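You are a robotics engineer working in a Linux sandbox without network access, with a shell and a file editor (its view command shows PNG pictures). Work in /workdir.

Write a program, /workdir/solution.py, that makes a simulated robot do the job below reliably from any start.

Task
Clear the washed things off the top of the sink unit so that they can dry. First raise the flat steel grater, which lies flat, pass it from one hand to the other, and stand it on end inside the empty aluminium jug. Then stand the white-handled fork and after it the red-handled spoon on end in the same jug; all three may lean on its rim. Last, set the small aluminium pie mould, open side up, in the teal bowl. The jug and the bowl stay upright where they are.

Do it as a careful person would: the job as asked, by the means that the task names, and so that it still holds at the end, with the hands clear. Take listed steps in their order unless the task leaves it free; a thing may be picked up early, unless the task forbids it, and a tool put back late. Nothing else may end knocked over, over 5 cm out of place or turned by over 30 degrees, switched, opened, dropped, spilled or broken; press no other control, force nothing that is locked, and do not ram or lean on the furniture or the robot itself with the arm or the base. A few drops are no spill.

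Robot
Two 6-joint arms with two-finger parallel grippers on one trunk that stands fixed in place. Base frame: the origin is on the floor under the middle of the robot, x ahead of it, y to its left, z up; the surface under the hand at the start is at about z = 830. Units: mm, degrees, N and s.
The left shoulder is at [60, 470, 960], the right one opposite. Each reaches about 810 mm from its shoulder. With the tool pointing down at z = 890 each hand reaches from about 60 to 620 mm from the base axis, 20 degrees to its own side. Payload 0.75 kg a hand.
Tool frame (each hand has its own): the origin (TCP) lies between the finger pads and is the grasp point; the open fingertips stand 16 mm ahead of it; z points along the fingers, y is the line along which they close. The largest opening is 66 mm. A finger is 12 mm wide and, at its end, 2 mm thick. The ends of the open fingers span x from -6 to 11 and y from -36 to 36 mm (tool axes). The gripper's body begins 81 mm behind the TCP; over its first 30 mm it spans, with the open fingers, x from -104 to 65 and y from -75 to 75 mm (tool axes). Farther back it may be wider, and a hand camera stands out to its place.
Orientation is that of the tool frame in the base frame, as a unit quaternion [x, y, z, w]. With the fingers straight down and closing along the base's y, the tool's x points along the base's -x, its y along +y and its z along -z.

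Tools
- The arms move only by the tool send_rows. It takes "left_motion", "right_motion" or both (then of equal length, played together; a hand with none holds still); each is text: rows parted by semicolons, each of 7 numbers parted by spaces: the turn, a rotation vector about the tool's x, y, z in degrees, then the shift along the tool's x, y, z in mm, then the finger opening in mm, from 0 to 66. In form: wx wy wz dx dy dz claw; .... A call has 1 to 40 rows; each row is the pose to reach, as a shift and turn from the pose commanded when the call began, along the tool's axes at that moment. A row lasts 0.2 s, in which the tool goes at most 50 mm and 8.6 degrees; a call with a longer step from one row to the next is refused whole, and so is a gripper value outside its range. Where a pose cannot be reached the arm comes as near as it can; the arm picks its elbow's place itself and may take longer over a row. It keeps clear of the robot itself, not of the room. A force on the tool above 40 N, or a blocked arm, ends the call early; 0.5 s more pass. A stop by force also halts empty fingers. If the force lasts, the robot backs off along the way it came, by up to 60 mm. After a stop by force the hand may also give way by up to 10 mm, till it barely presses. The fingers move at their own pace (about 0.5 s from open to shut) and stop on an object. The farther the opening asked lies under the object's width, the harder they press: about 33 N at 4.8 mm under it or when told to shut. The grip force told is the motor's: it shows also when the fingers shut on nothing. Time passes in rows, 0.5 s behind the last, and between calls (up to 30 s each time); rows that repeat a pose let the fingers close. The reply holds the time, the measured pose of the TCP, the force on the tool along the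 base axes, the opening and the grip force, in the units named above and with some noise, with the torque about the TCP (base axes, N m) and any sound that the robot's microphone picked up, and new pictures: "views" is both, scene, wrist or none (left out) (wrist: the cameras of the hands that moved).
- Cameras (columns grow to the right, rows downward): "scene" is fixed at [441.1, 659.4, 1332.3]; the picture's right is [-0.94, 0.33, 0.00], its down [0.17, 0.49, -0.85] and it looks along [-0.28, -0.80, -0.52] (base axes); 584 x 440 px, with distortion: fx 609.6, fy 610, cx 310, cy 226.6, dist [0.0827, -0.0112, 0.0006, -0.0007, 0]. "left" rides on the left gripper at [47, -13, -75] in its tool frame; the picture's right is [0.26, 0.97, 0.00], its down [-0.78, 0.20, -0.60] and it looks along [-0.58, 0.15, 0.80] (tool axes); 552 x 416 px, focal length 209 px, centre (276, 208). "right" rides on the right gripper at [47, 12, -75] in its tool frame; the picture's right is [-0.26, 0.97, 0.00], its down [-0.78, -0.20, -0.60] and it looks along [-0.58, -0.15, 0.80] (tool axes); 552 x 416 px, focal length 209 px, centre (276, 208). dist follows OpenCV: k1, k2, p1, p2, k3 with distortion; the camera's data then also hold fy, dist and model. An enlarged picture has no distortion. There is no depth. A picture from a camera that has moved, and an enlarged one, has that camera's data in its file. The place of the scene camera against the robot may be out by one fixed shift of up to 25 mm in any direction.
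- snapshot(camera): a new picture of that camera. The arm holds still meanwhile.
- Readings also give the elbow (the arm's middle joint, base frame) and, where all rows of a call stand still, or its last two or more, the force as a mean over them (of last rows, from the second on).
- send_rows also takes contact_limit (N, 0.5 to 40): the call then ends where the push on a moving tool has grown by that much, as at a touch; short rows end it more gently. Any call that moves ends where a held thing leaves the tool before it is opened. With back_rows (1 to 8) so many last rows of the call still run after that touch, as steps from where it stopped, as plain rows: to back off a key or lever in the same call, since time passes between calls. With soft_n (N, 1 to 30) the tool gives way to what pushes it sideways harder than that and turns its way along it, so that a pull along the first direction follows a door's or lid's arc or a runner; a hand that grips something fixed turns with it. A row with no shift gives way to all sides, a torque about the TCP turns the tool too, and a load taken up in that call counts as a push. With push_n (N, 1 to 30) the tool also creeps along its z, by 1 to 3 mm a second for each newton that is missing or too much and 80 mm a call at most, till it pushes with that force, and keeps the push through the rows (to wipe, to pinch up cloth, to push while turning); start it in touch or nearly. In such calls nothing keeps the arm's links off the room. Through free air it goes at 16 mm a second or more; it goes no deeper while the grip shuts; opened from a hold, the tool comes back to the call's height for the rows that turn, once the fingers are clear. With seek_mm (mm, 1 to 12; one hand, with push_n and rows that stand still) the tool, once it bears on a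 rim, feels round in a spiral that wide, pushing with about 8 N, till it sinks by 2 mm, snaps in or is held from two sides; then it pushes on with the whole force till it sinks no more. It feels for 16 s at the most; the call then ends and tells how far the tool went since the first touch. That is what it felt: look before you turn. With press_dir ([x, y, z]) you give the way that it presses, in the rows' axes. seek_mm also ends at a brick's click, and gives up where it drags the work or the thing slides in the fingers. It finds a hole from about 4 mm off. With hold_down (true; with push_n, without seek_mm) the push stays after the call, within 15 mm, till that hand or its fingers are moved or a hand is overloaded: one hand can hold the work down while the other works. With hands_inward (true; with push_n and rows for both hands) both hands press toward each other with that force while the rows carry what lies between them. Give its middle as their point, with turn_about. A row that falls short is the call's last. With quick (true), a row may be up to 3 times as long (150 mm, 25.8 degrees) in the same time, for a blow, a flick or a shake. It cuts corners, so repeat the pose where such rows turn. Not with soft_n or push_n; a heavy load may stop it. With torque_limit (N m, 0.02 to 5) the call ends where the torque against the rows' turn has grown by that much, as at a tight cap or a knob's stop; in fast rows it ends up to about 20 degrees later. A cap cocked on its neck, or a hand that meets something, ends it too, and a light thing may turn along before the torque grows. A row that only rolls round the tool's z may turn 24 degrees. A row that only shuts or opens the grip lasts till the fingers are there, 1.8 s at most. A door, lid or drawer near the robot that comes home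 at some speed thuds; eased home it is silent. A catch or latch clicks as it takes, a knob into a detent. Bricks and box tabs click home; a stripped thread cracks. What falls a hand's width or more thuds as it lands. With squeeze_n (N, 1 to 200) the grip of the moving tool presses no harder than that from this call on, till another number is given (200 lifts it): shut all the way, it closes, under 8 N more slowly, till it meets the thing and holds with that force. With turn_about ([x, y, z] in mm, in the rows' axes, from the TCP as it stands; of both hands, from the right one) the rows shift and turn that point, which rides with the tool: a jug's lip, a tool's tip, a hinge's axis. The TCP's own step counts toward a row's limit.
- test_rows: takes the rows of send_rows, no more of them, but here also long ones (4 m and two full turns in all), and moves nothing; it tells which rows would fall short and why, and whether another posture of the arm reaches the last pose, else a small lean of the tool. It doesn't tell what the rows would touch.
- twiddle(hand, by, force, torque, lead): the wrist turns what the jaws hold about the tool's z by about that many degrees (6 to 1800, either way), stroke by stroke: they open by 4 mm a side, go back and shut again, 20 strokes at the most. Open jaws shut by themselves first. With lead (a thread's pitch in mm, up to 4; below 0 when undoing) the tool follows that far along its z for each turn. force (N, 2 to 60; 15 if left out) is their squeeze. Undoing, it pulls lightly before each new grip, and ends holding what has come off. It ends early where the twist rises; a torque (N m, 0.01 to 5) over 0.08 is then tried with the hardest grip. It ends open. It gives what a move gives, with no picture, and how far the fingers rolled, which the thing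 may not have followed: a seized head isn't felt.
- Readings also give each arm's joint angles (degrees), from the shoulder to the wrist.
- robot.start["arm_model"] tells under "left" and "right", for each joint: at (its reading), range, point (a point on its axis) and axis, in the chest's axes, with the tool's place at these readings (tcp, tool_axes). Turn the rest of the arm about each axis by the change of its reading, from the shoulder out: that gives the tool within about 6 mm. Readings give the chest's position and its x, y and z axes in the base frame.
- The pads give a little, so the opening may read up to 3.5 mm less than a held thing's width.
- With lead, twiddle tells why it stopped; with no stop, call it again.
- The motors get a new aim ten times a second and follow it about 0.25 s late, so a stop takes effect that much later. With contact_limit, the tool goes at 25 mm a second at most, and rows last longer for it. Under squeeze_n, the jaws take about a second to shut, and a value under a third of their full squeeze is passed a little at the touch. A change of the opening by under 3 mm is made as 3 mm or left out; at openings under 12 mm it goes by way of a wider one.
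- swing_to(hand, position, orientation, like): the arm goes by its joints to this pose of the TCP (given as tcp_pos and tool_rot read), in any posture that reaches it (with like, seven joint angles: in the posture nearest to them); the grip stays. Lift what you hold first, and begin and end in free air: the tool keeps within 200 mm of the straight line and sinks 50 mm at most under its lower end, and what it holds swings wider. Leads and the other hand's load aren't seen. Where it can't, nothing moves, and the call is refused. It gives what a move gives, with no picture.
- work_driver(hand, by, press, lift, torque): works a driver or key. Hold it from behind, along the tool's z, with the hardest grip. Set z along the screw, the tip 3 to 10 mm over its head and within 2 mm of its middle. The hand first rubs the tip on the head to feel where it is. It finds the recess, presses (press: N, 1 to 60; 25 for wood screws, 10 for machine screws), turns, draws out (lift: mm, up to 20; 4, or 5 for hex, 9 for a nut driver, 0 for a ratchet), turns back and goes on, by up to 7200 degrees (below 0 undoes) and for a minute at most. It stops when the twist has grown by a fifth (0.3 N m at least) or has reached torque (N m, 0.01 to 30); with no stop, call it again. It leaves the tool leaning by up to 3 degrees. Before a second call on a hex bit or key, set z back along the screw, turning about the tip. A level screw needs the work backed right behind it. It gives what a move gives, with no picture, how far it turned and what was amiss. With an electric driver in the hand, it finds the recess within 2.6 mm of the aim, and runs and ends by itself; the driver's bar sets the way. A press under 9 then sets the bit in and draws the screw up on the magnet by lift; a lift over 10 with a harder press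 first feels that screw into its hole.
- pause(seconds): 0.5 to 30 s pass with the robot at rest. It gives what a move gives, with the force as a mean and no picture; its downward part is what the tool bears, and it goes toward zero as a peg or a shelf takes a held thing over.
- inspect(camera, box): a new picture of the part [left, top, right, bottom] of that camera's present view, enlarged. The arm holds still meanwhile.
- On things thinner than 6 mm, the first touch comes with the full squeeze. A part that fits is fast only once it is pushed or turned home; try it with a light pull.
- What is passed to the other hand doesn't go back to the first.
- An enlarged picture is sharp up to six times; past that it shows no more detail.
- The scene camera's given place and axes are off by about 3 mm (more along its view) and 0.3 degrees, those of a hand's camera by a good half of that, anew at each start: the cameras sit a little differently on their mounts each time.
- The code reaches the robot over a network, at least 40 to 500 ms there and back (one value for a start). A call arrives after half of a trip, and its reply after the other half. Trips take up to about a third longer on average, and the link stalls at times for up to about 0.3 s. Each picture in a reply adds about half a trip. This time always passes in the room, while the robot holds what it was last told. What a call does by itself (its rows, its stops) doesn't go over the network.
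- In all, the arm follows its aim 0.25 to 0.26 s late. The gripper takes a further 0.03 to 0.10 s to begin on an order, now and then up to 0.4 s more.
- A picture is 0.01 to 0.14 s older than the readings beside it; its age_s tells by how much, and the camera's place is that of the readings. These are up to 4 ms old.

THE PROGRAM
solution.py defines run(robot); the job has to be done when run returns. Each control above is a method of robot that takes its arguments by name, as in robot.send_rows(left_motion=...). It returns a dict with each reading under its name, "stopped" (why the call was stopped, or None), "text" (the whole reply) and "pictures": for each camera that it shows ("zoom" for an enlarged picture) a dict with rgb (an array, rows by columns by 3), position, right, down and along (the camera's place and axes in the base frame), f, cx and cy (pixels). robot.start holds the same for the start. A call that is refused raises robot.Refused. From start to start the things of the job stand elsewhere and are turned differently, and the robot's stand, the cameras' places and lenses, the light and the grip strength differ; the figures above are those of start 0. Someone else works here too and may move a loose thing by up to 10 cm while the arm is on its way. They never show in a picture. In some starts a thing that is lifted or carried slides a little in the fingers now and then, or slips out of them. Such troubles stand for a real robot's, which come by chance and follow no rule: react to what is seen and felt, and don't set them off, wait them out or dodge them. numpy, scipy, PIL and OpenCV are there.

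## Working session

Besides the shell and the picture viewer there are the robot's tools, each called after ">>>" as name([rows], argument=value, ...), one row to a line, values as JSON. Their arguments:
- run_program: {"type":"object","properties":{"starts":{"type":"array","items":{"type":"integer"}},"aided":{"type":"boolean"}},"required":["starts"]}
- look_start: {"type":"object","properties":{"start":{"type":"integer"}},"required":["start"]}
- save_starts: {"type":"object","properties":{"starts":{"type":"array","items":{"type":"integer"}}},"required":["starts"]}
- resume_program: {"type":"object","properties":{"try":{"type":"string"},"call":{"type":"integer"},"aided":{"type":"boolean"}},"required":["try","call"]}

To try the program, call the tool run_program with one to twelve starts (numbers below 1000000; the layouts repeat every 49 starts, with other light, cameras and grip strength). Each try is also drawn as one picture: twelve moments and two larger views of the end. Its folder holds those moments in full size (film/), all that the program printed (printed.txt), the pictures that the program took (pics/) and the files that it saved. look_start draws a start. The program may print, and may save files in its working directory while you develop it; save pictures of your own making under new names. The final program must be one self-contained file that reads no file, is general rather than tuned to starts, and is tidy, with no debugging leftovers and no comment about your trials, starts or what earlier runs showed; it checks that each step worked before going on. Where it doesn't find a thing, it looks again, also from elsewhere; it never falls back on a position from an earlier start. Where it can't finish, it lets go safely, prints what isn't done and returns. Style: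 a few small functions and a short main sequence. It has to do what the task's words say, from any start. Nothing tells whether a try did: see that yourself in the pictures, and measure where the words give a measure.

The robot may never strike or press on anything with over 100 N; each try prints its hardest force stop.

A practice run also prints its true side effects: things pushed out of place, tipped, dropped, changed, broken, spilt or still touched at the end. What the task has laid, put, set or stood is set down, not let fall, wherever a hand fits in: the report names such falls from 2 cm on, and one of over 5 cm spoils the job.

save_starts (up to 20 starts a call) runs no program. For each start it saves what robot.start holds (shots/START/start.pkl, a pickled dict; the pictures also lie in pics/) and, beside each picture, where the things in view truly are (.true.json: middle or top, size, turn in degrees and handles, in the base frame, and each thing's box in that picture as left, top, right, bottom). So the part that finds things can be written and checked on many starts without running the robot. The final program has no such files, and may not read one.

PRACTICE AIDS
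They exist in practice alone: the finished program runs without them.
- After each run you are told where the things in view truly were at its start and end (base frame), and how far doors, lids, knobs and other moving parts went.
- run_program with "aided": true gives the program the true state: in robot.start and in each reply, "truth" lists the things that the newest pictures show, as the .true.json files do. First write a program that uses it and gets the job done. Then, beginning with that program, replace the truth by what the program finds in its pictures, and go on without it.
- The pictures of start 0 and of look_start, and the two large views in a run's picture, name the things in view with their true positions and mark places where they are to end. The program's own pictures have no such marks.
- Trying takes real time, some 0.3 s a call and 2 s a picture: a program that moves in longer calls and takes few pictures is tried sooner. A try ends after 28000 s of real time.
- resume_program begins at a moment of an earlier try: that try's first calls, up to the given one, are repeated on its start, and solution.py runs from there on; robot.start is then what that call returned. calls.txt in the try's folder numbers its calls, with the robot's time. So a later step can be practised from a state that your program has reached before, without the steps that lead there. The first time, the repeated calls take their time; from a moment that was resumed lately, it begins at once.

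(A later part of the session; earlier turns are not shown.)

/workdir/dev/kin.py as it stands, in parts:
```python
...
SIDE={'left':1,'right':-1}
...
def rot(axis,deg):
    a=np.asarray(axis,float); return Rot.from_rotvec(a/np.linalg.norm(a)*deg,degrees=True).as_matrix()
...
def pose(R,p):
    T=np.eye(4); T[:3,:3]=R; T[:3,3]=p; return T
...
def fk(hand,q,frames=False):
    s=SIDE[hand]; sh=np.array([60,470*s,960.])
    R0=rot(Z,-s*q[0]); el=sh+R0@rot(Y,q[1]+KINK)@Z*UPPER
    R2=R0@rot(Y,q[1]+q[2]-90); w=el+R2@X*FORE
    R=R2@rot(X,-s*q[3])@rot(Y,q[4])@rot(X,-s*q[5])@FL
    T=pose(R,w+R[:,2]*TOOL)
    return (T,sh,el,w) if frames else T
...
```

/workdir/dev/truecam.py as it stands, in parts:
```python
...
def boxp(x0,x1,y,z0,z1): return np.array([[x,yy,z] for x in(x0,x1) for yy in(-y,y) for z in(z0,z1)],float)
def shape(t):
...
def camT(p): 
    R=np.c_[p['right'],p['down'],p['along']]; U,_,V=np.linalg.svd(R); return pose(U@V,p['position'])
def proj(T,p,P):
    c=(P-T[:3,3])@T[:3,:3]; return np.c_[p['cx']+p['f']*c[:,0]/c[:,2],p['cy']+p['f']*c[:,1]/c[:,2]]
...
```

>>> run_program(starts=[0,2,6], aided=true)

```text
start 0: the program ran to its end; ended at 122 s after 40 calls; force stops 0; side effects: none; picture: runs/007_start0/film.png
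truly, at the start (base frame, mm): flat grater middle [418.0, 80.0, 835.0], turned -90.0 degrees; fork middle [331.0, 183.0, 833.0], turned 177.0 degrees; spoon middle [336.0, -170.0, 834.0], turned 0.0 degrees; pie mould middle [272.0, -284.0, 842.0], turned 31.0 degrees; bowl middle [313.0, -468.0, 855.0], turned 165.0 degrees; aluminium jug middle [365.0, -39.0, 888.0], turned -151.0 degrees; pepper jar middle [530.0, -280.0, 1155.0], turned -100.0 degrees; palm jar middle [530.0, -350.0, 1150.0], turned -40.0 degrees; paprika jar middle [530.0, -180.0, 1175.0], turned -160.0 degrees; lid middle [530.0, -220.0, 965.0], turned -160.0 degrees; lid middle [410.0, -260.0, 856.0], turned -90.0 degrees; lid middle [530.0, -335.0, 955.0], turned -100.0 degrees; cumin jar middle [530.0, -430.0, 1145.0], turned 20.0 degrees; kettle switch middle [486.0, -2.0, 868.0], turned to 0.0 degrees (shut 0.0, open 14.0); food tub middle [410.0, -260.0, 844.0], turned -90.0 degrees; lid middle [530.0, -445.0, 975.0], turned -40.0 degrees
truly, at the end (base frame, mm): flat grater middle [418.0, 80.0, 835.0], turned -90.0 degrees; caneco top [381.0, -30.0, 834.0], turned -151.0 degrees; fork middle [331.0, 183.0, 833.0], turned 177.0 degrees; spoon middle [336.0, -170.0, 834.0], turned 0.0 degrees; pie mould middle [272.0, -284.0, 842.0], turned 31.0 degrees; bowl middle [313.0, -468.0, 855.0], turned 165.0 degrees; cumin jar middle [530.0, -430.0, 1145.0], turned 20.0 degrees; palm jar middle [530.0, -350.0, 1150.0], turned -40.0 degrees; pepper jar middle [530.0, -280.0, 1155.0], turned -100.0 degrees; lid middle [530.0, -445.0, 975.0], turned -40.0 degrees; lid middle [530.0, -335.0, 955.0], turned -100.0 degrees; lid middle [410.0, -260.0, 856.0], turned -90.0 degrees; food tub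 middle [410.0, -260.0, 844.0], turned -90.0 degrees; paprika jar middle [530.0, -180.0, 1175.0], turned -160.0 degrees; lid middle [530.0, -220.0, 965.0], turned -160.0 degrees; pasta jar middle [530.0, -445.0, 904.0], turned -40.0 degrees
truly, parts that move: kettle switch turns from 0 (shut) to 14 (open) degrees: 0 at the start, 0 to 0 on the way, 0 at the end; kettle lid turns from 0 (shut) to 82 (open) degrees: -0 at the start, -0 to -0 on the way, -0 at the end
ht [ 244. -157. 1031.] err [ 3.5  1.3 -8.3] [ 1.3  1.  -0.1] F [9.1, 15.4, 3.0] q [61.9, 8.7, 87.0, -5.0, 95.0, 41.0] gap 65.9 t 72.5
right [ 301. -277. 1057.] err [ 1.9  1.9 -3.3] [ 1.1  0.4 -0.4] F [10.7, 10.6, 3.0] q [40.4, -2.2, 94.6, -2.7, 98.1, 50.9] gap 65.9 t 74.7
right [ 246. -395. 1078.] err [4.2 0.8 0.7] [ 0.3  0.5 -0.1] F [11.2, 4.2, 4.5] q [14.8, -22.2, 109.7, 7.2, 103.6, 24.3] gap 65.9 t 76.8
right [ 270. -202. 1012.] err [-3.6 -4.7  1.9] [0.6 0.2 0.1] F [-9.9, -9.7, -3.4] q [41.0, 5.4, 95.8, 18.7, 94.9, 41.2] gap 65.9 t 79.3
right [ 317. -177. 1029.] err [ 1.1  2.  -6.6] [0.8 1.5 0.2] F [10.8, 13.5, 3.7] q [49.0, 1.1, 96.4, -0.5, 74.0, 24.6] gap 65.9 t 81.7
right [ 267. -304. 1012.] err [ 0.8  2.8 -1.9] [ 1.1  0.3 -0.5] F [9.4, 7.1, 0.6] q [34.4, -12.8, 113.9, 6.2, 84.5, 45.8] gap 65.9 t 84.1
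right [ 237.  -89. 1061.] err [-0.3 -2.2  1.2] [ 0.4 -0.2  0.4] F [-12.3, -14.0, -7.6] q [48.8, 18.4, 73.5, 36.9, 102.9, 77.8] gap 65.9 t 86.5
right [ 332. -293. 1064.] err [ 0.8 -0.2 -4.3] [1.4 0.1 0.5] F [14.7, 4.1, 4.3] q [10.1, -5.6, 105.5, 39.2, 89.8, 61.8] gap 65.9 t 89.2
right [ 230. -385. 1059.] err [ 2.3  2.6 -0.1] [-0.5  0.6  0.1] F [10.0, 6.8, 3.7] q [40.5, -22.0, 114.9, -13.4, 103.2, -27.2] gap 65.9 t 94.1
right [ 224.  -75. 1071.] err [-1.8 -2.7 -1. ] [ 0.6 -0.1 -0.4] F [-3.9, -21.1, -9.9] q [76.0, 24.2, 57.7, -20.0, 113.3, 54.7] gap 65.9 t 97.1
right [ 240. -204. 1023.] err [ 0.5  1.2 -4.4] [0.5 1.3 0.3] F [8.9, 11.5, 2.2] q [45.2, -4.3, 104.9, 17.5, 84.2, -9.3] gap 65.9 t 100.3
right [ 226.  -70. 1027.] err [-1.2 -2.4  0.6] [0.5 0.1 0. ] F [-9.5, -23.8, -9.2] q [67.9, 35.7, 47.2, -0.9, 124.1, 55.8] gap 65.9 t 103.3
right [ 235. -144. 1018.] err [-0.1  0.  -8. ] [1.4 1.2 0.2] F [7.7, 14.9, 3.6] q [56.8, -0.6, 100.9, 9.5, 74.9, 30.8] gap 65.9 t 105.7
right [ 257.  -39. 1077.] err [-0.8 -0.   0.3] [0.6 0.1 0.2] F [-16.5, -23.1, -12.0] q [53.6, 36.7, 38.2, 33.6, 118.2, 35.6] gap 65.9 t 108.0
right [ 276. -274. 1024.] err [-0.6  1.2 -0.6] [ 0.8  0.5 -0.4] F [5.2, 9.1, 3.9] q [50.9, -27.6, 127.5, -14.8, 57.1, 80.1] gap 65.9 t 112.1
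right [ 248. -166. 1052.] err [-0.7 -1.4  2. ] [0.1 0.4 0.3] F [-10.7, -11.7, -7.8] q [50.0, 11.2, 80.0, 15.4, 107.6, -38.9] gap 65.9 t 117.2
right [ 237. -155. 1041.] err [-0.2 -2.7  1.8] [0.  0.4 0.2] F [-9.3, -14.5, -6.0] q [54.7, 13.9, 78.4, 11.0, 109.0, -31.3] gap 65.9 t 118.9
right [ 250. -400. 1120.] err [2.4 2.  0.6] [-0.1  1.  -0.7] F [8.9, 3.6, 9.4] q [20.1, -27.2, 104.4, 0.5, 103.7, 19.4] gap 65.9 t 122.4

start 2: the program ran to its end; ended at 114 s after 40 calls; force stops 0; side effects: none; picture: runs/007_start2/film.png
truly, at the start (base frame, mm): flat grater middle [418.0, 80.0, 835.0], turned -90.0 degrees; caneco top [319.0, -43.0, 834.0], turned 160.0 degrees; fork middle [340.0, 170.0, 833.0], turned 0.0 degrees; spoon middle [336.0, -170.0, 834.0], turned 0.0 degrees; pie mould middle [296.0, -278.0, 842.0], turned 24.0 degrees; bowl middle [346.0, -475.0, 855.0], turned 120.0 degrees; aluminium jug middle [302.0, -37.0, 888.0], turned 160.0 degrees; palm jar middle [530.0, -350.0, 1150.0], turned -40.0 degrees; pepper jar middle [530.0, -280.0, 1155.0], turned -100.0 degrees; cumin jar middle [530.0, -430.0, 1145.0], turned 20.0 degrees; lid middle [530.0, -335.0, 955.0], turned -100.0 degrees; lid middle [530.0, -445.0, 975.0], turned -40.0 degrees; lid middle [410.0, -260.0, 856.0], turned -90.0 degrees; lid middle [530.0, -220.0, 965.0], turned -160.0 degrees; food tub middle [410.0, -260.0, 844.0], turned -90.0 degrees; kettle switch middle [486.0, -2.0, 868.0], turned to 0.0 degrees (shut 0.0, open 14.0)
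truly, at the end (base frame, mm): flat grater middle [418.0, 80.0, 835.0], turned -90.0 degrees; caneco top [319.0, -43.0, 834.0], turned 160.0 degrees; fork middle [340.0, 170.0, 833.0], turned 0.0 degrees; spoon middle [336.0, -170.0, 834.0], turned 0.0 degrees; pie mould middle [296.0, -278.0, 842.0], turned 24.0 degrees; bowl middle [346.0, -475.0, 855.0], turned 120.0 degrees; cumin jar middle [530.0, -430.0, 1145.0], turned 20.0 degrees; palm jar middle [530.0, -350.0, 1150.0], turned -40.0 degrees; pepper jar middle [530.0, -280.0, 1155.0], turned -100.0 degrees; lid middle [530.0, -445.0, 975.0], turned -40.0 degrees; lid middle [530.0, -335.0, 955.0], turned -100.0 degrees; lid middle [410.0, -260.0, 856.0], turned -90.0 degrees; food tub middle [410.0, -260.0, 844.0], turned -90.0 degrees; paprika jar middle [530.0, -180.0, 1175.0], turned -160.0 degrees; lid middle [530.0, -220.0, 965.0], turned -160.0 degrees; guava jar middle [530.0, -335.0, 894.0], turned -100.0 degrees
truly, parts that move: kettle switch turns from 0 (shut) to 14 (open) degrees: 0 at the start, 0 to 0 on the way, 0 at the end; kettle lid turns from 0 (shut) to 82 (open) degrees: -0 at the start, -0 to -0 on the way, -0 at the end
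 -157. 1031.] err [ 3.8  3.2 -8.7] [ 1.4  0.6 -0.2] F [8.8, 14.5, 0.9] q [62.1, 8.9, 86.8, -5.3, 94.8, 41.1] gap 66.0 t 67.5
right [ 301. -277. 1057.] err [ 2.6  4.4 -4.5] [ 0.9  0.5 -0.3] F [12.0, 10.1, 2.7] q [40.5, -1.9, 94.4, -2.5, 97.9, 51.2] gap 66.0 t 69.5
right [ 246. -395. 1078.] err [ 3.1  3.9 -1. ] [0.3 0.1 0. ] F [11.0, 5.4, 4.7] q [15.7, -22.4, 110.2, 7.2, 102.9, 25.2] gap 66.0 t 71.4
right [ 270. -202. 1012.] err [-3.6 -3.2 -0.3] [0.6 0.1 0.2] F [-9.4, -9.9, -3.2] q [41.3, 5.5, 96.0, 18.6, 94.3, 41.4] gap 66.0 t 73.6
right [ 317. -177. 1029.] err [ 1.3  1.  -8.9] [0.9 1.6 0.5] F [10.4, 10.0, 3.4] q [48.9, 1.1, 96.8, -0.4, 73.8, 24.8] gap 66.0 t 75.8
right [ 267. -304. 1012.] err [ 2.5  1.  -2.3] [ 0.6  0.3 -0.5] F [10.7, 9.4, 0.1] q [33.8, -13.0, 114.2, 6.3, 84.1, 45.2] gap 66.0 t 78.0
right [ 237.  -89. 1061.] err [ 0.7 -1.7  1.5] [ 0.1 -0.4  0.2] F [-10.7, -12.8, -5.2] q [48.8, 18.4, 73.3, 36.7, 102.9, 77.7] gap 66.0 t 80.5
right [ 332. -293. 1064.] err [ 3.1  2.4 -5.4] [1.3 0.4 0.9] F [14.4, 2.8, 3.3] q [10.4, -5.0, 105.2, 39.6, 89.4, 62.1] gap 66.0 t 82.9
right [ 230. -385. 1059.] err [ 2.7  1.4 -1.1] [-0.3  0.2  0.1] F [9.7, 7.0, 2.5] q [40.3, -22.3, 115.3, -13.6, 102.6, -27.5] gap 66.0 t 87.5
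right [ 224.  -75. 1071.] err [-0.1 -3.  -2.2] [ 0.5  0.2 -0.5] F [-3.6, -20.1, -7.3] q [75.7, 24.2, 57.8, -19.7, 113.2, 54.5] gap 66.0 t 90.3
right [ 240. -204. 1023.] err [ 2.1  1.3 -4.6] [0.5 1.6 0.3] F [10.4, 11.7, 3.8] q [45.1, -4.1, 104.7, 17.5, 84.3, -9.4] gap 66.0 t 93.4
right [ 226.  -70. 1027.] err [ 0.6 -0.5 -1.5] [ 0.2 -0.2  0.2] F [-10.0, -25.3, -9.4] q [67.8, 36.0, 47.0, -1.1, 123.7, 55.7] gap 66.0 t 96.2
right [ 235. -144. 1018.] err [-0.9  2.9 -9.1] [1.4 1.3 0.1] F [8.5, 14.6, 4.3] q [57.1, -0.2, 100.6, 9.5, 74.8, 31.0] gap 66.0 t 98.4
right [ 257.  -39. 1077.] err [-1.   1.6 -1.2] [ 0.7 -0.   0.2] F [-17.6, -22.1, -13.1] q [53.8, 36.9, 38.1, 33.4, 118.0, 35.6] gap 66.0 t 100.4
right [ 276. -274. 1024.] err [ 0.7  0.2 -2.1] [ 0.9  0.4 -0.5] F [5.8, 10.9, 4.7] q [50.5, -27.4, 127.6, -14.8, 56.8, 79.6] gap 66.0 t 104.3
right [ 248. -166. 1052.] err [-1.2 -1.5  0.1] [0.3 0.2 0.4] F [-10.8, -11.9, -8.0] q [50.1, 10.9, 80.8, 15.4, 106.8, -39.0] gap 66.0 t 109.2
right [ 237. -155. 1041.] err [ 0.3 -0.9  0.7] [ 0.1 -0.   0.2] F [-8.7, -14.5, -7.6] q [54.7, 14.0, 78.4, 11.1, 108.5, -31.2] gap 66.0 t 110.6
right [ 250. -400. 1120.] err [1.  3.1 0.7] [ 0.1  0.8 -0.8] F [9.0, 5.3, 9.0] q [20.7, -27.4, 104.6, 0.2, 103.7, 19.9] gap 66.0 t 113.8

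start 6: the program ran to its end; ended at 136 s after 40 calls; force stops 0; side effects: none; picture: runs/007_start6/film.png
truly, at the start (base frame, mm): flat grater middle [418.0, 80.0, 835.0], turned -90.0 degrees; caneco top [357.0, -25.0, 834.0], turned -28.0 degrees; fork middle [342.0, 157.0, 833.0], turned 4.0 degrees; spoon middle [330.0, -145.0, 834.0], turned -178.0 degrees; pie mould middle [269.0, -254.0, 842.0], turned 170.0 degrees; bowl middle [298.0, -434.0, 855.0], turned -97.0 degrees; aluminium jug middle [373.0, -33.0, 888.0], turned -28.0 degrees; pepper jar middle [530.0, -280.0, 1155.0], turned -100.0 degrees; kettle switch middle [486.0, -2.0, 868.0], turned to 0.0 degrees (shut 0.0, open 14.0); paprika jar middle [530.0, -180.0, 1175.0], turned -160.0 degrees; lid middle [530.0, -220.0, 965.0], turned -160.0 degrees; palm jar middle [530.0, -350.0, 1150.0], turned -40.0 degrees; lid middle [410.0, -260.0, 856.0], turned -90.0 degrees; kettle lid middle [595.0, 13.0, 1045.0], turned to -0.0 degrees (shut 0.0, open 82.0); lid middle [530.0, -335.0, 955.0], turned -100.0 degrees; food tub middle [410.0, -260.0, 844.0], turned -90.0 degrees
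truly, at the end (base frame, mm): flat grater middle [418.0, 80.0, 835.0], turned -90.0 degrees; caneco top [357.0, -25.0, 834.0], turned -28.0 degrees; fork middle [342.0, 157.0, 833.0], turned 4.0 degrees; spoon middle [330.0, -145.0, 834.0], turned -178.0 degrees; pie mould middle [269.0, -254.0, 842.0], turned 170.0 degrees; bowl middle [298.0, -434.0, 855.0], turned -97.0 degrees; cumin jar middle [530.0, -430.0, 1145.0], turned 20.0 degrees; palm jar middle [530.0, -350.0, 1150.0], turned -40.0 degrees; pepper jar middle [530.0, -280.0, 1155.0], turned -100.0 degrees; lid middle [530.0, -445.0, 975.0], turned -40.0 degrees; lid middle [530.0, -335.0, 955.0], turned -100.0 degrees; lid middle [410.0, -260.0, 856.0], turned -90.0 degrees; food tub middle [410.0, -260.0, 844.0], turned -90.0 degrees; paprika jar middle [530.0, -180.0, 1175.0], turned -160.0 degrees; lid middle [530.0, -220.0, 965.0], turned -160.0 degrees; guava jar middle [530.0, -335.0, 894.0], turned -100.0 degrees
truly, parts that move: kettle switch turns from 0 (shut) to 14 (open) degrees: 0 at the start, 0 to 0 on the way, 0 at the end; kettle lid turns from 0 (shut) to 82 (open) degrees: -0 at the start, -0 to -0 on the way, -0 at the end
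. -157. 1031.] err [ 1.1  3.7 -7.1] [ 0.9  0.7 -0.2] F [8.5, 15.6, 2.0] q [62.3, 8.5, 86.9, -4.9, 94.8, 41.3] gap 65.9 t 80.1
right [ 301. -277. 1057.] err [ 1.1  4.3 -1.8] [ 0.6  0.5 -0.7] F [11.9, 11.0, 4.6] q [40.6, -2.3, 94.4, -2.4, 98.1, 51.0] gap 65.9 t 82.6
right [ 246. -395. 1078.] err [2.9 0.9 4. ] [0.2 0.5 0.1] F [11.5, 4.7, 5.4] q [14.8, -22.4, 109.2, 7.4, 104.3, 24.7] gap 65.9 t 85.0
right [ 270. -202. 1012.] err [-2.8 -4.6  0.9] [0.5 0.4 0.2] F [-10.5, -10.7, -3.8] q [40.8, 5.5, 95.8, 18.9, 94.7, 41.1] gap 65.9 t 87.8
right [ 317. -177. 1029.] err [ 0.8  2.  -6.7] [0.7 1.6 0.2] F [12.0, 13.0, 4.6] q [49.0, 1.0, 96.5, -0.4, 74.0, 24.6] gap 65.9 t 90.5
right [ 267. -304. 1012.] err [ 0.3  3.3 -1.3] [ 0.8  0.2 -0.2] F [10.8, 8.7, 2.4] q [34.5, -13.0, 114.0, 6.3, 84.4, 46.1] gap 65.9 t 93.2
right [ 237.  -89. 1061.] err [-0.5 -0.6  0.8] [ 0.3 -0.3  0.3] F [-14.2, -15.7, -7.8] q [49.0, 18.6, 73.3, 36.9, 102.8, 77.9] gap 65.9 t 96.0
right [ 332. -293. 1064.] err [ 1.1  0.4 -3.7] [1.2 0.5 0.7] F [15.6, 3.0, 4.3] q [10.0, -5.6, 105.6, 39.6, 89.7, 61.9] gap 65.9 t 98.9
right [ 230. -385. 1059.] err [2.  1.4 1.1] [-0.2  0.5  0.2] F [8.8, 6.0, 2.4] q [40.6, -22.2, 114.9, -13.7, 103.2, -27.2] gap 65.9 t 104.1
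right [ 224.  -75. 1071.] err [-0.4 -0.1 -1.1] [ 0.5  0.  -0.4] F [-4.3, -23.2, -10.9] q [75.9, 24.9, 56.5, -20.0, 113.7, 54.5] gap 65.9 t 107.5
right [ 240. -204. 1023.] err [-0.2  2.  -3.4] [0.4 1.4 0.3] F [10.7, 11.1, 4.1] q [45.4, -4.4, 104.8, 17.6, 84.3, -9.1] gap 65.9 t 111.0
right [ 226.  -70. 1027.] err [-0.4 -0.8  1.7] [ 0.2  0.1 -0.1] F [-6.7, -17.9, -5.4] q [67.8, 36.1, 46.2, -0.8, 124.5, 55.7] gap 65.9 t 114.4
right [ 235. -144. 1018.] err [-0.8  1.2 -5.4] [1.1 1.3 0.1] F [7.8, 15.3, 4.8] q [56.9, -0.6, 100.5, 9.8, 75.2, 30.7] gap 65.9 t 117.1
right [ 257.  -39. 1077.] err [-0.6  1.2  0.6] [0.5 0.2 0.3] F [-19.3, -23.9, -13.6] q [53.6, 37.1, 37.4, 33.9, 118.5, 36.0] gap 65.9 t 119.7
right [ 276. -274. 1024.] err [-0.2  0.6 -7.6] [ 2.   0.7 -0.4] F [13.5, 17.5, 3.3] q [50.8, -26.5, 127.8, -14.9, 57.0, 80.3] gap 65.9 t 124.0
right [ 248. -166. 1052.] err [-1.3 -1.4  1.1] [0.1 0.3 0.2] F [-11.8, -13.1, -8.0] q [50.0, 11.0, 80.5, 15.6, 107.2, -39.2] gap 65.9 t 129.5
right [ 237. -155. 1041.] err [-0.1 -2.1  1.5] [-0.2  0.3  0.2] F [-9.4, -14.4, -7.9] q [54.6, 14.0, 78.3, 11.3, 108.9, -31.4] gap 65.9 t 131.5
right [ 250. -400. 1120.] err [1.3 1.7 2.8] [-0.1  0.8 -0.7] F [9.1, 4.9, 9.6] q [20.2, -27.4, 104.1, 0.4, 104.0, 19.5] gap 65.9 t 135.3
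```

```bash
ls /workdir/runs
```

```text
002_start1
004_start0
005_start0
006_start0
006_start2
006_start6
007_start0
007_start2
007_start6
```

```bash
cd /workdir && cat > dev/sfm.py <<'E'
import sys,pickle,json,numpy as np,cv2,itertools
sys.path.insert(0,'/workdir/dev')
from kin import *
from truecam import shape,camT,proj
from scipy.optimize import least_squares
from scipy.sparse import lil_matrix
def fmask(h):
    m=np.full((416,552),255,np.uint8)
    for P in ([(0,135),(215,132),(215,175),(100,365),(70,416),(0,416)],[(330,170),(352,165),(470,215),(552,230),(552,416),(375,416)]):
        P=np.array(P); 
        if h=='right': P=np.c_[552-P[:,0],P[:,1]]
        cv2.fillPoly(m,[P.astype(np.int32)],0)
    return cv2.erode(m,np.ones((9,9),np.uint8))
def load(run):
    V=[]
    for e in pickle.load(open(run+'/log.pkl','rb')):
        r=e[1]
        for h,p in r.get('pictures',{}).items():
            if h in SIDE and h+'_tcp_pos' in r and e[0]!='start':
                q=np.array(r[h+'_joint angles'])[[0,1,3,4,5,6]]
                T=pose(Rot.from_quat(r[h+'_tool_rot']).as_matrix(),r[h+'_tcp_pos'])
                V.append(dict(h=h,p=p,q=q,T=T,C=np.linalg.inv(T)@camT(p),truth=r.get('truth'),F=r[h+'_ft_force'],gap=r[h+'_finger_gap']))
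    return V
def feats(v):
    g=cv2.cvtColor(v['p']['rgb'],cv2.COLOR_RGB2GRAY); g=cv2.createCLAHE(2,(4,4)).apply(g)
    k,d=cv2.SIFT_create(contrastThreshold=0.02,enable_precise_upscale=True).detectAndCompute(g,fmask(v['h']))
    d=np.sqrt(d/d.sum(1,keepdims=True)); v['uv']=np.array([a.pt for a in k])+0.5; v['d']=d
    v['n']=(v['uv']-[v['p']['cx'],v['p']['cy']])/v['p']['f']
def solve(V,verbose=True):
    for v in V: feats(v)
    par={}
    def find(a):
        while par.setdefault(a,a)!=a: a=par[a]
        return a
    for i,j in itertools.combinations(range(len(V)),2):
        a,b=V[i],V[j]; D=2-2*a['d']@b['d'].T; o=np.argsort(D,1)[:,:2]; r=np.arange(len(D))
        ok=(D[r,o[:,0]]<0.6*D[r,o[:,1]])&(D.argmin(0)[o[:,0]]==r); ia,ib=r[ok],o[ok,0]
        if len(ia)<14: continue
        E,m=cv2.findEssentialMat(a['n'][ia],b['n'][ib],np.eye(3),cv2.RANSAC,0.999,0.8/209)
        if E is None or m.sum()<14: continue
        for x,y in zip(ia[m[:,0]>0],ib[m[:,0]>0]): par[find((i,x))]=find((j,y))
    tr={}
    for k in list(par): tr.setdefault(find(k),[]).append(k)
    tr=[t for t in tr.values() if len(t)>=3 and len({i for i,_ in t})==len(t)]
    cams=[v['T']@v['C'] for v in V]; P=[];O=[]
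    for t in tr:
        A=np.zeros((3,3));b=np.zeros(3)
        for i,k in t:
            d=cams[i][:3,:3]@np.r_[V[i]['n'][k],1]; d/=np.linalg.norm(d); M=np.eye(3)-np.outer(d,d); A+=M+1e-4*np.eye(3); b+=M@cams[i][:3,3]+1e-4*(cams[i][:3,3]+d*300)
        x=np.linalg.solve(A,b)
        if all(((x-cams[i][:3,3])@cams[i][:3,2])>50 for i,k in t):
            O+=[(i,len(P),*V[i]['uv'][k]) for i,k in t]; P.append(x)
    P=np.array(P);O=np.array(O); n=len(V); ci=O[:,0].astype(int); pi=O[:,1].astype(int)
    Ts=np.array([v['T'] for v in V]); Cs=np.array([v['C'] for v in V]); f=V[0]['p']['f']
    boxes=[[(shape(t),np.array(t['box'],float)) for t in tl(v) if 'box' in t and shape(t) is not None and t['name']!='aluminium jug'] for v in V]
    def camsof(x):
        E=np.tile(np.eye(4),(n,1,1)); E[:,:3,:3]=Rot.from_rotvec(x[:,:3],degrees=True).as_matrix(); E[:,:3,3]=x[:,3:]; return Ts@E@Cs
    def rf(x,P):
        K=camsof(x); c=np.einsum('ni,nij->nj',P[pi]-K[ci,:3,3],K[ci,:3,:3]); return f*c[:,:2]/c[:,2:]+[276,208]-O[:,2:]
    def rb(x):
        K=camsof(x); r=[];w=[]
        for i in range(n):
            for S,b in boxes[i]:
                u=proj(K[i],V[i]['p'],S); r+=list((np.r_[u.min(0),u.max(0)]-b)*np.r_[b[:2]>1,b[2]<550,b[3]<414]); w+=[i]*4
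        return np.array(r),np.array(w)
    x=np.zeros((n,6))
    for it in range(45):
        sc=max(0.5,12*0.85**it)
        r=rf(x,P); w=1/(1+(r**2).sum(1)/sc**2)/0.5**2
        Jc=np.stack([(rf(x+1e-3*e,P)-r)/1e-3 for e in np.eye(6)],2); Jp=np.stack([(rf(x,P+1e-2*e)-r)/1e-2 for e in np.eye(3)],2)
        b,bi=rb(x); wb=1/(1+b**2/max(1.5,sc)**2)**2/1.5**2; Jb=np.stack([(rb(x+1e-3*e)[0]-b)/1e-3 for e in np.eye(6)],1)
        H=np.zeros((n,6,n,6)); g=np.zeros((n,6)); Hc=np.zeros((n,6,6))
        np.add.at(Hc,ci,np.einsum('n,nki,nkj->nij',w,Jc,Jc)); np.add.at(g,ci,np.einsum('n,nki,nk->ni',w,Jc,r))
        np.add.at(Hc,bi,np.einsum('n,ni,nj->nij',wb,Jb,Jb)); np.add.at(g,bi,(wb*b)[:,None]*Jb)
        pr=1/np.array([5,5,5,10,10,10.])**2; Hc+=np.diag(pr); g+=pr*x
        Hp=np.tile(np.eye(3)*1e-5,(len(P),1,1)); gp=np.zeros((len(P),3))
        np.add.at(Hp,pi,np.einsum('n,nki,nkj->nij',w,Jp,Jp)); np.add.at(gp,pi,np.einsum('n,nki,nk->ni',w,Jp,r))
        W=np.zeros((n,6,len(P),3)); W[ci,:,pi,:]=np.einsum('n,nki,nkj->nij',w,Jc,Jp); Hi=np.linalg.inv(Hp)
        WH=np.einsum('aipj,pjk->aipk',W,Hi).reshape(6*n,-1); W=W.reshape(6*n,-1)
        for i in range(n): H[i,:,i,:]=Hc[i]
        S=H.reshape(6*n,6*n)-WH@W.T; dx=-np.linalg.solve(S,g.ravel()-WH@gp.ravel())
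        dp=-np.einsum('pij,pj->pi',Hi,gp+(W.T@dx).reshape(-1,3)); x+=dx.reshape(n,6); P+=dp.clip(-60,60)
    r=np.linalg.norm(rf(x,P),axis=1); sd=np.sqrt(np.diag(np.linalg.inv(S))).reshape(n,6)
    for i,v in enumerate(V):
        v['x']=x[i]; v['sd']=sd[i]; v['ninl']=int(((ci==i)&(r<1)).sum())
        if verbose: print(v['h'][0],i,v['q'].round().astype(int),'rot',x[i,:3].round(1),'sh',x[i,3:].round(1),'sd',sd[i,:3].max().round(1),sd[i,3:].max().round(1),v['ninl'])
    return x
def tl(v):
    t=v['truth']
    if isinstance(t,dict): t=t.get(v['h'],t.get('things',[]))
    if isinstance(t,dict): t=t['things']
    return t or []
if __name__=='__main__':
    V=load(sys.argv[1])
    if len(sys.argv)>2: print(str(V[3]['truth'])[:400])
    solve(V)
    pickle.dump([{k:v[k] for k in('h','q','T','x','sd','ninl','F','C')} for v in V],open(sys.argv[1]+'/true.pkl','wb'))
E
time timeout 500 python3 dev/sfm.py runs/007_start0 1
```

```text
[{'name': 'flat grater', 'centre': [418.0, 80.0, 835.0], 'size': [48.0, 10.0, 164.0], 'yaw': -90.0, 'tilt': 90, 'foot_top_z': [830.0, 840.0]}, {'name': 'caneco', 'top': [381.0, -30.0, 834.0], 'size': [63.0, 63.0], 'yaw': -151.0}, {'name': 'fork', 'centre': [331.0, 183.0, 833.0], 'size': [185.0, 24.0, 7.0], 'yaw': 177.0, 'tilt': 0, 'foot_top_z': [830.0, 837.0]}, {'name': 'spoon', 'centre': [336.0, Traceback (most recent call last):
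  File "/workdir/dev/sfm.py", line 96, in <module>
    solve(V)
    ~~~~~^^^
  File "/workdir/dev/sfm.py", line 74, in solve
    np.add.at(Hc,bi,np.einsum('n,ni,nj->nij',wb,Jb,Jb)); np.add.at(g,bi,(wb*b)[:,None]*Jb)
    ~~~~~~~~~^^^^^^^^^^^^^^^^^^^^^^^^^^^^^^^^^^^^^^^^^^
IndexError: arrays used as indices must be of integer (or boolean) type

real	0m38.149s
user	0m55.925s
sys	0m3.798s
```

```bash
cd /workdir && ls runs/007_start0/pics | head -12; python3 -c "
import pickle
L=pickle.load(open('runs/007_start0/log.pkl','rb'))
print([ (t['name'],'box' in t) for t in L[3][1]['truth']]); print(L[3][1]['pictures']['left'].keys())"
```

```text
000_left.json
000_left.png
000_right.json
000_right.png
000_scene.json
000_scene.png
001_left.json
001_left.png
002_right.json
002_right.png
004_left.json
004_left.png
[('flat grater', False), ('caneco', False), ('fork', False), ('spoon', False), ('pie mould', False), ('bowl', False), ('cumin jar', False), ('palm jar', False), ('pepper jar', False), ('lid', False), ('lid', False), ('lid', False), ('aluminium jug', False), ('food tub', False), ('paprika jar', False), ('kettle switch', False)]
dict_keys(['position', 'right', 'down', 'along', 'f', 'cx', 'cy', 'age_s', 'rgb'])
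```

```bash
cd /workdir && python3 - <<'E'
s=open('dev/sfm.py').read()
s=s.replace("return np.array(r),np.array(w)","return np.array(r),np.array(w,int)")
s=s.replace("""    boxes=[[(shape(t),np.array(t['box'],float)) for t in tl(v) if 'box' in t and shape(t) is not None and t['name']!='aluminium jug'] for v in V]""","""    th={}
    for v in V:
        for t in tl(v): th[t['name'] if t['name']!='lid' else 'lid%d'%t['centre'][2]]=t
    boxes=[anchors(v,th) for v in V]; print('anchors',sum(map(len,boxes)),'points',len(P))""")
s=s.replace("def tl(v):","""def anchors(v,th):
    hsv=cv2.cvtColor(v['p']['rgb'],cv2.COLOR_RGB2HSV).astype(int); H,S,Vv=hsv.transpose(2,0,1); fm=fmask(v['h']); out=[]
    for name,m in (('bowl',(abs(H-93)<12)&(S>130)&(Vv>30)),('lid975',(abs(H-113)<9)&(S>130)&(Vv>40)),('spoon',((H<8)|(H>172))&(S>150)&(Vv>60)),('fork',(S<60)&(Vv>0.75*np.percentile(Vv,99.8)))):
        if name not in th: continue
        t=th[name]; P=shape(t)
        if name in('spoon','fork'):
            from truecam import boxp
            a=t['size'][0]/2; P=boxp(-a,a-(45 if name=='fork' else 45),5.5,-3.5,3.5)@rot(Z,t['yaw']).T+[*t['centre'][:2],833.5]
        K=v['T']@v['C']
        if (((P-K[:3,3])@K[:3,2])<40).any(): continue
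        u=proj(K,v['p'],P); b=np.r_[u.min(0),u.max(0)]
        n,lab,st,_=cv2.connectedComponentsWithStats(m.astype(np.uint8))
        for i in range(1,n):
            c=np.r_[st[i,:2],st[i,:2]+st[i,2:4]].astype(float)
            if st[i,4]>80 and np.abs(c-b).max()<45 and np.abs((c[2:]-c[:2])-(b[2:]-b[:2])).max()<0.2*(b[2:]-b[:2]).max() and (fm[lab==i]>0).all() and c[:2].min()>2 and c[2]<550 and c[3]<414: out.append((P,c))
    return out
def tl(v):""")
open('dev/sfm.py','w').write(s)
E
time timeout 500 python3 dev/sfm.py runs/007_start0
```

```text
anchors 23 points 173
l 0 [ 20 -27 104   0 104  20] rot [2.  0.  1.6] sh [ 8.9 -1.8 11.8] sd 0.8 6.9 21
r 1 [ 21 -28 105   0 104  20] rot [-0.7  2.2  0.5] sh [2.6 2.2 1.9] sd 0.5 2.9 26
l 2 [ 44  -7 104   1  85  71] rot [3.1 1.  2.3] sh [ 0.   3.9 -4.5] sd 0.8 5.1 12
l 3 [ 56  -6 101  -5  84  54] rot [ 2.3 -1.5  1.5] sh [ 0.6  1.8 -1.9] sd 0.7 3.8 28
l 4 [60 15 67 12 96 49] rot [ 1.6 -2.4  2.1] sh [  1.2 -11.1  -9.9] sd 0.7 3.8 19
l 5 [58 25 54 13 96 77] rot [-2.2 -1.   1.2] sh [  8.8 -42.4 -15.6] sd 0.5 3.5 12
l 6 [57  8 83 12 97 32] rot [ 1.1 -2.7  2.4] sh [ 3.9 -7.2 -1.8] sd 0.7 4.0 19
l 7 [ 55  24  51  10 105  59] rot [-1.6 -0.1  0.9] sh [ -3.8 -31.8 -22.7] sd 0.6 3.6 14
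l 8 [ 64 -13 103 -14  84 133] rot [1.7 0.4 0.9] sh [ 0.3 -1.   3.6] sd 2.8 9.3 2
l 9 [ 57   1  95  34  52 129] rot [ 12.7  -2.4 -10.1] sh [  3.6 -12.3   8.4] sd 2.4 9.6 1
l 10 [ 52  28  59  44  94 103] rot [-0.5 -0.7  3.7] sh [-27.   14.6  -5.3] sd 0.5 3.2 14
l 11 [ 52  23  67 -24 125 -21] rot [2.2 2.7 2. ] sh [ 3.9  6.7 -5.9] sd 2.6 6.2 7
l 12 [ 60  26  56  -2  96 -59] rot [1.2 3.2 1.2] sh [-3.1 -1.2  0.1] sd 1.7 7.4 4
l 13 [ 44  -3 102  29  83  93] rot [0. 0. 0.] sh [0. 0. 0.] sd 5.0 10.0 0
l 14 [ 51  42  30  10 117 -47] rot [1.1 2.9 1.5] sh [1.7 0.4 1.1] sd 2.3 7.5 7
l 15 [ 48   9  78  -3 110  14] rot [-2.3 -0.5 -3.7] sh [-7.7 -1.1 -2.7] sd 2.7 8.5 5
l 16 [65 19 67  5 96 21] rot [-0.1 -3.2  1.1] sh [-3.6 -5.   1.7] sd 4.6 9.5 2
l 17 [ 32  -8 102  24  66  93] rot [ 0.2 -0.2  1.9] sh [-6.3 14.4  4.9] sd 2.6 6.0 11
l 18 [ 60  21  70 -13 102  57] rot [ 2.  -2.9  1.2] sh [ 8.9 -2.9 -3. ] sd 1.2 8.8 11
l 19 [37  7 90 22 98 99] rot [-0.5 -1.   3.4] sh [-0.7 -0.6  0.6] sd 0.9 9.9 6
r 20 [50 10 81 -7 87 30] rot [1.2 2.3 1.1] sh [ 1.9  2.  10.4] sd 1.8 5.9 11
r 21 [62  9 87 -5 95 41] rot [-0.   2.6  0.9] sh [ 0.3 -4.3  8.4] sd 0.5 1.8 29
r 22 [40 -2 95 -3 98 51] rot [-0.   1.7  0.4] sh [ 3.2 -3.6  3.9] sd 0.7 2.8 19
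r 23 [ 15 -22 110   7 104  24] rot [-0.7  2.   0.5] sh [2.9 2.2 0.9] sd 0.5 2.6 19
r 24 [41  5 96 19 95 41] rot [1.1 1.3 1.4] sh [0.6 3.1 7.1] sd 0.5 2.3 25
r 25 [49  1 96  0 74 25] rot [0.5 2.1 1.4] sh [ 2.6 -0.3  9.2] sd 0.7 2.4 16
r 26 [ 34 -13 114   6  84  46] rot [0.  1.9 0.9] sh [ 1.6 -0.6  4.4] sd 0.6 2.4 19
r 27 [ 49  18  74  37 103  78] rot [4.3 0.3 2.2] sh [ 1.3 16.4  6.7] sd 0.5 2.8 8
r 28 [ 10  -6 106  39  90  62] rot [0. 0. 0.] sh [0. 0. 0.] sd 5.0 10.0 0
r 29 [ 40 -22 115 -13 103 -27] rot [-2.1  1.1  1.9] sh [4.5 8.9 2.3] sd 0.6 5.2 12
r 30 [ 76  24  58 -20 113  55] rot [0.9 3.  0.2] sh [-2.  -5.1 12.4] sd 0.8 3.4 8
r 31 [ 45  -4 105  18  84  -9] rot [-1.8  1.2  0.8] sh [ 1.7 -0.3  2.1] sd 0.5 2.6 13
r 32 [ 68  36  47  -1 124  56] rot [ 0.5  2.5 -0.3] sh [-5.6 -7.1  9.7] sd 0.5 2.5 17
r 33 [ 57  -1 101  10  75  31] rot [-0.4  2.2  1.4] sh [ 0.7 -3.6  2.5] sd 0.5 2.3 18
r 34 [ 54  37  38  34 118  36] rot [4.  3.9 2. ] sh [-15.2  27.1  -3.6] sd 0.5 4.7 19
r 35 [ 51 -28 128 -15  57  80] rot [1.8 1.8 2. ] sh [-3.3 -5.6  6. ] sd 1.0 4.6 10
r 36 [ 50  11  80  15 108 -39] rot [-2.4  2.2  1.5] sh [-6.5 -0.1  0.5] sd 0.5 2.7 25
r 37 [ 55  14  78  11 109 -31] rot [-2.4  2.7  1.4] sh [-6.4 -0.2  0.8] sd 0.5 2.5 36
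real	0m35.623s
user	0m55.042s
sys	0m3.012s
```

```bash
cd /workdir && python3 - <<'E'
s=open('dev/sfm.py').read()
a=s.index("def feats(v):"); b=s.index("def solve(")
s=s[:a]+'''def feats(v):
    g=cv2.cvtColor(v['p']['rgb'],cv2.COLOR_RGB2GRAY); p=v['p']; K=v['T']@v['C']
    Kc=np.array([[p['f'],0,p['cx']-.5],[0,p['f'],p['cy']-.5],[0,0,1]]); mm=0.8; x0,y0=130,-620
    H=Kc@K[:3,:3].T@np.c_[[0,mm,0],[mm,0,0],np.array([x0,y0,850])-K[:3,3]]
    size=(int(1150/mm),int(600/mm)); W=cv2.warpPerspective(g,H,size,flags=cv2.INTER_CUBIC|cv2.WARP_INVERSE_MAP); m=cv2.warpPerspective(cv2.erode(fmask(v['h']),np.ones((7,7),np.uint8),borderValue=0),H,size,flags=cv2.WARP_INVERSE_MAP)
    yy,xx=np.mgrid[:size[1],:size[0]]; m[(H[2,0]*xx+H[2,1]*yy+H[2,2])<30]=0
    W=(255*(W/255.)**0.6).astype(np.uint8)
    k,d=cv2.SIFT_create(contrastThreshold=0.015,edgeThreshold=8,enable_precise_upscale=True).detectAndCompute(W,(m>250).astype(np.uint8))
    keep=[i for i,a in enumerate(k) if a.size<14]; d=d[keep]; w=np.array([k[i].pt for i in keep])
    u=np.c_[w,np.ones(len(w))]@H.T; v['uv']=u[:,:2]/u[:,2:]+0.5; v['d']=np.sqrt(d/d.sum(1,keepdims=True)); v['w']=w*mm; v['ang']=np.array([k[i].angle for i in keep])
    v['n']=(v['uv']-[p['cx'],p['cy']])/p['f']
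'''+s[b:]
s=s.replace("D=2-2*a['d']@b['d'].T;","D=2-2*a['d']@b['d'].T; D[(np.abs((a['ang'][:,None]-b['ang']+180)%360-180)>30)|(np.linalg.norm(a['w'][:,None]-b['w'],axis=2)>130)]=2;")
s=s.replace("if len(ia)<14","if len(ia)<12").replace("m.sum()<14","m.sum()<12").replace("0.6*D[r,o[:,1]]","0.65*D[r,o[:,1]]")
open('dev/sfm.py','w').write(s)
E
export OMP_NUM_THREADS=1; time timeout 550 python3 dev/sfm.py runs/007_start0
```

```text
anchors 23 points 1005
l 0 [ 20 -27 104   0 104  20] rot [-1.3  3.7  3.5] sh [-15.6   7.5  -7.9] sd 0.4 3.3 36
r 1 [ 21 -28 105   0 104  20] rot [-1.4  2.2  0.1] sh [ 0.3 -0.1  3.9] sd 0.3 1.5 63
l 2 [ 44  -7 104   1  85  71] rot [-2.  -1.2  2.3] sh [-0.6  2.5 -1.5] sd 0.3 1.7 71
l 3 [ 56  -6 101  -5  84  54] rot [-2.3 -0.3  2.4] sh [-1.7  3.4 -2.9] sd 0.3 1.6 45
l 4 [60 15 67 12 96 49] rot [-2.8 -0.   1.9] sh [-2.2  3.3  0.7] sd 0.3 1.4 116
l 5 [58 25 54 13 96 77] rot [-2.3 -1.4  2.2] sh [-3.1  3.6  0.7] sd 0.3 1.4 115
l 6 [57  8 83 12 97 32] rot [-2.5  0.7  1.9] sh [-1.3  3.5 -0.7] sd 0.3 1.5 110
l 7 [ 55  24  51  10 105  59] rot [-2.5 -0.7  1.8] sh [-0.8  3.1  0.8] sd 0.3 1.5 121
l 8 [ 64 -13 103 -14  84 133] rot [-0.2 -2.4  2.6] sh [-4.3 -2.3 -0.7] sd 0.3 1.8 26
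l 9 [ 57   1  95  34  52 129] rot [-0.5 -2.4  3.4] sh [-5.3  1.5  4.9] sd 0.2 1.4 66
l 10 [ 52  28  59  44  94 103] rot [-0.  -4.2  2.9] sh [-0.7  7.6  8.9] sd 0.3 1.5 47
l 11 [ 52  23  67 -24 125 -21] rot [-0.6  0.7  1. ] sh [3.9 0.1 2.7] sd 0.3 2.2 60
l 12 [ 60  26  56  -2  96 -59] rot [0.4 2.7 2.2] sh [ 3.3 -1.2  0.6] sd 0.3 1.5 63
l 13 [ 44  -3 102  29  83  93] rot [-1.6 -1.9  2.5] sh [-2.7  1.9  1.1] sd 0.2 1.7 40
l 14 [ 51  42  30  10 117 -47] rot [0.  2.6 1.5] sh [ 2.7 -1.8 -0.5] sd 0.5 1.9 50
l 15 [ 48   9  78  -3 110  14] rot [-2.3  0.3  1.1] sh [ 4.8 -1.2  2.4] sd 0.3 1.9 68
l 16 [65 19 67  5 96 21] rot [-2.4  1.3  1.9] sh [-0.8  4.7 -0.1] sd 0.3 1.4 76
l 17 [ 32  -8 102  24  66  93] rot [-0.9 -1.2  3.3] sh [-1.3  7.5  2.8] sd 0.3 1.9 74
l 18 [ 60  21  70 -13 102  57] rot [-2.5 -0.5  1.8] sh [-2.3  3.9 -3.3] sd 0.3 1.5 41
l 19 [37  7 90 22 98 99] rot [ 0.8 -3.   2.5] sh [-0.2  8.9  6.5] sd 0.6 2.1 30
r 20 [50 10 81 -7 87 30] rot [-0.   0.7  0.9] sh [ 7.9 -3.   3.9] sd 0.3 1.2 54
r 21 [62  9 87 -5 95 41] rot [-0.   2.5  0.5] sh [ 1.  -6.6  3.3] sd 0.3 1.0 74
r 22 [40 -2 95 -3 98 51] rot [0.1 2.  0.5] sh [ 1.4 -3.   3. ] sd 0.3 1.2 55
r 23 [ 15 -22 110   7 104  24] rot [-1.4  2.3  0. ] sh [-0.3  0.2  2. ] sd 0.3 1.4 73
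r 24 [41  5 96 19 95 41] rot [-0.5  1.3  0.2] sh [ 2.1 -3.5  2.5] sd 0.3 1.1 81
r 25 [49  1 96  0 74 25] rot [-0.5  1.6  1.2] sh [ 3.5 -3.8  3.2] sd 0.3 1.1 63
r 26 [ 34 -13 114   6  84  46] rot [-0.4  2.3  0.7] sh [-0.3 -2.5  2.5] sd 0.3 1.1 69
r 27 [ 49  18  74  37 103  78] rot [ 1.1  1.8 -0.2] sh [-2.9 -6.6 -2.6] sd 0.3 1.4 74
r 28 [ 10  -6 106  39  90  62] rot [-0.1  2.3 -0.2] sh [ 3.6 -1.1 -0.7] sd 0.3 1.5 37
r 29 [ 40 -22 115 -13 103 -27] rot [-2.4  0.5  0.3] sh [1.6 1.2 5.2] sd 0.2 1.5 45
r 30 [ 76  24  58 -20 113  55] rot [ 1.2  2.4 -0. ] sh [-0.1 -6.5  7.9] sd 0.3 1.5 42
r 31 [ 45  -4 105  18  84  -9] rot [-1.9  1.3  0.6] sh [ 1.6 -0.7 -1.1] sd 0.2 1.2 42
r 32 [ 68  36  47  -1 124  56] rot [ 0.8  2.4 -0.4] sh [-3.  -9.   2.3] sd 0.3 1.2 64
r 33 [ 57  -1 101  10  75  31] rot [-0.5  2.3  1. ] sh [ 0.5 -5.7  1. ] sd 0.3 1.1 55
r 34 [ 54  37  38  34 118  36] rot [ 0.2  1.7 -0.5] sh [ 3.8 -7.8 -1.3] sd 0.3 1.4 80
r 35 [ 51 -28 128 -15  57  80] rot [1.4 1.7 1.5] sh [-2.9 -7.8  5.2] sd 0.2 1.0 52
r 36 [ 50  11  80  15 108 -39] rot [-1.6  0.2  0.3] sh [3.3 4.1 0.6] sd 0.3 1.3 57
r 37 [ 55  14  78  11 109 -31] rot [-1.9  0.6  0. ] sh [4.6 0.8 1.1] sd 0.3 1.3 70
real	8m43.377s
user	5m56.077s
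sys	2m54.192s
```

```bash
cd /workdir && cat > dev/fitm.py <<'E'
import sys,pickle,numpy as np
sys.path.insert(0,'/workdir/dev')
from kin import *
from scipy.optimize import least_squares
np.set_printoptions(suppress=True,linewidth=150)
V=pickle.load(open(sys.argv[1]+'/true.pkl','rb'))
def se3(x): return pose(Rot.from_rotvec(x[:3],degrees=True).as_matrix(),x[3:6])
for h in SIDE:
    W=[v for v in V if v['h']==h and v['ninl']>25]
    for v in W:
        E=se3(v['x']); R=v['T'][:3,:3]; v['wr']=R@v['x'][:3]; v['ws']=R@v['x'][3:]
    print(h,'world rot mean/sd',np.mean([v['wr'] for v in W],0).round(1),np.std([v['wr'] for v in W],0).round(1),'shift',np.mean([v['ws'] for v in W],0).round(1),np.std([v['ws'] for v in W],0).round(1))
    for name,use in [('joints+cam',[1]*6+[1]*6+[0]*6),('joints+cam+worldshift',[1]*6+[1]*6+[0]*3+[1]*3),('all',[1]*18)]:
        use=np.array(use,float); sd=np.array([3]*6+[.2]*3+[2]*3+[2]*3+[15]*3)
        def res(z,raw=False):
            p=z*use*sd; r=[]
            for v in W:
                A=pose(np.eye(3),[300,0,900]); P=A@se3(p[12:])@np.linalg.inv(A)@fk(h,v['q']+p[:6])@np.linalg.inv(fk(h,v['q']))@v['T']@v['C']@se3(p[6:12])@np.linalg.inv(v['C'])
                D=np.linalg.inv(v['T']@se3(v['x']))@P; r.append(np.r_[Rot.from_matrix(D[:3,:3]).as_rotvec(degrees=True),D[:3,3]])
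            r=np.array(r)
            return r if raw else np.r_[(r/[.3,.3,.3,1.5,1.5,1.5]).ravel(),z]
        z=least_squares(res,np.zeros(18),loss='soft_l1',f_scale=1.5).x; r=res(z,True)
        print(' ',name,(z*use*sd).round(1),'med res',np.median(np.abs(r),0).round(2))
E
timeout 200 python3 dev/fitm.py runs/007_start0
```

```text
left world rot mean/sd [ 2.  -0.7 -2.3] [0.6 1.4 0.6] shift [-0.1  3.1 -0.5] [5.4 1.3 3.4]
  joints+cam [ 0.6  0.7 -1.2 -1.9  2.2 -1.7  0.1 -0.1 -0.1  0.4 -0.2  1.6  0.   0.   0.   0.   0.   0. ] med res [0.24 0.25 0.19 1.47 0.64 1.22]
  joints+cam+worldshift [ 0.1  0.5 -0.8 -2.   2.  -2.2  0.1 -0.1 -0.   0.4 -0.5  2.9 -0.   0.  -0.  -2.6 -3.3  2. ] med res [0.18 0.22 0.16 0.92 1.08 0.95]
  all [ 0.2  1.  -0.7 -1.6  2.  -2.2  0.1 -0.1 -0.   0.3 -0.4  3.  -0.3 -0.7  0.1  0.4 -2.9  7.3] med res [0.16 0.23 0.15 1.01 1.28 1.07]
right world rot mean/sd [ 0.1  1.9 -0.4] [0.9 0.5 0.6] shift [-0.4 -4.4 -1.7] [2.5 3.  2.4]
  joints+cam [-1.1  0.1 -0.4  1.5  1.9 -0.4  0.1 -0.1 -0.1  0.1 -0.9  4.9  0.   0.   0.   0.   0.   0. ] med res [0.31 0.27 0.06 1.28 1.2  0.39]
  joints+cam+worldshift [-0.4 -0.4 -0.2  1.6  2.1  0.3 -0.  -0.1 -0.1  0.6  0.1  2.7 -0.   0.  -0.   5.3 -1.9 -4.6] med res [0.26 0.23 0.06 0.98 0.72 0.29]
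  all [-0.8 -0.   0.1  2.1  2.1  0.2  0.1 -0.  -0.   0.3  0.4  3.   0.1 -1.   0.4  5.3 -0.4  0.2] med res [0.12 0.26 0.07 0.98 0.5  0.66]
```

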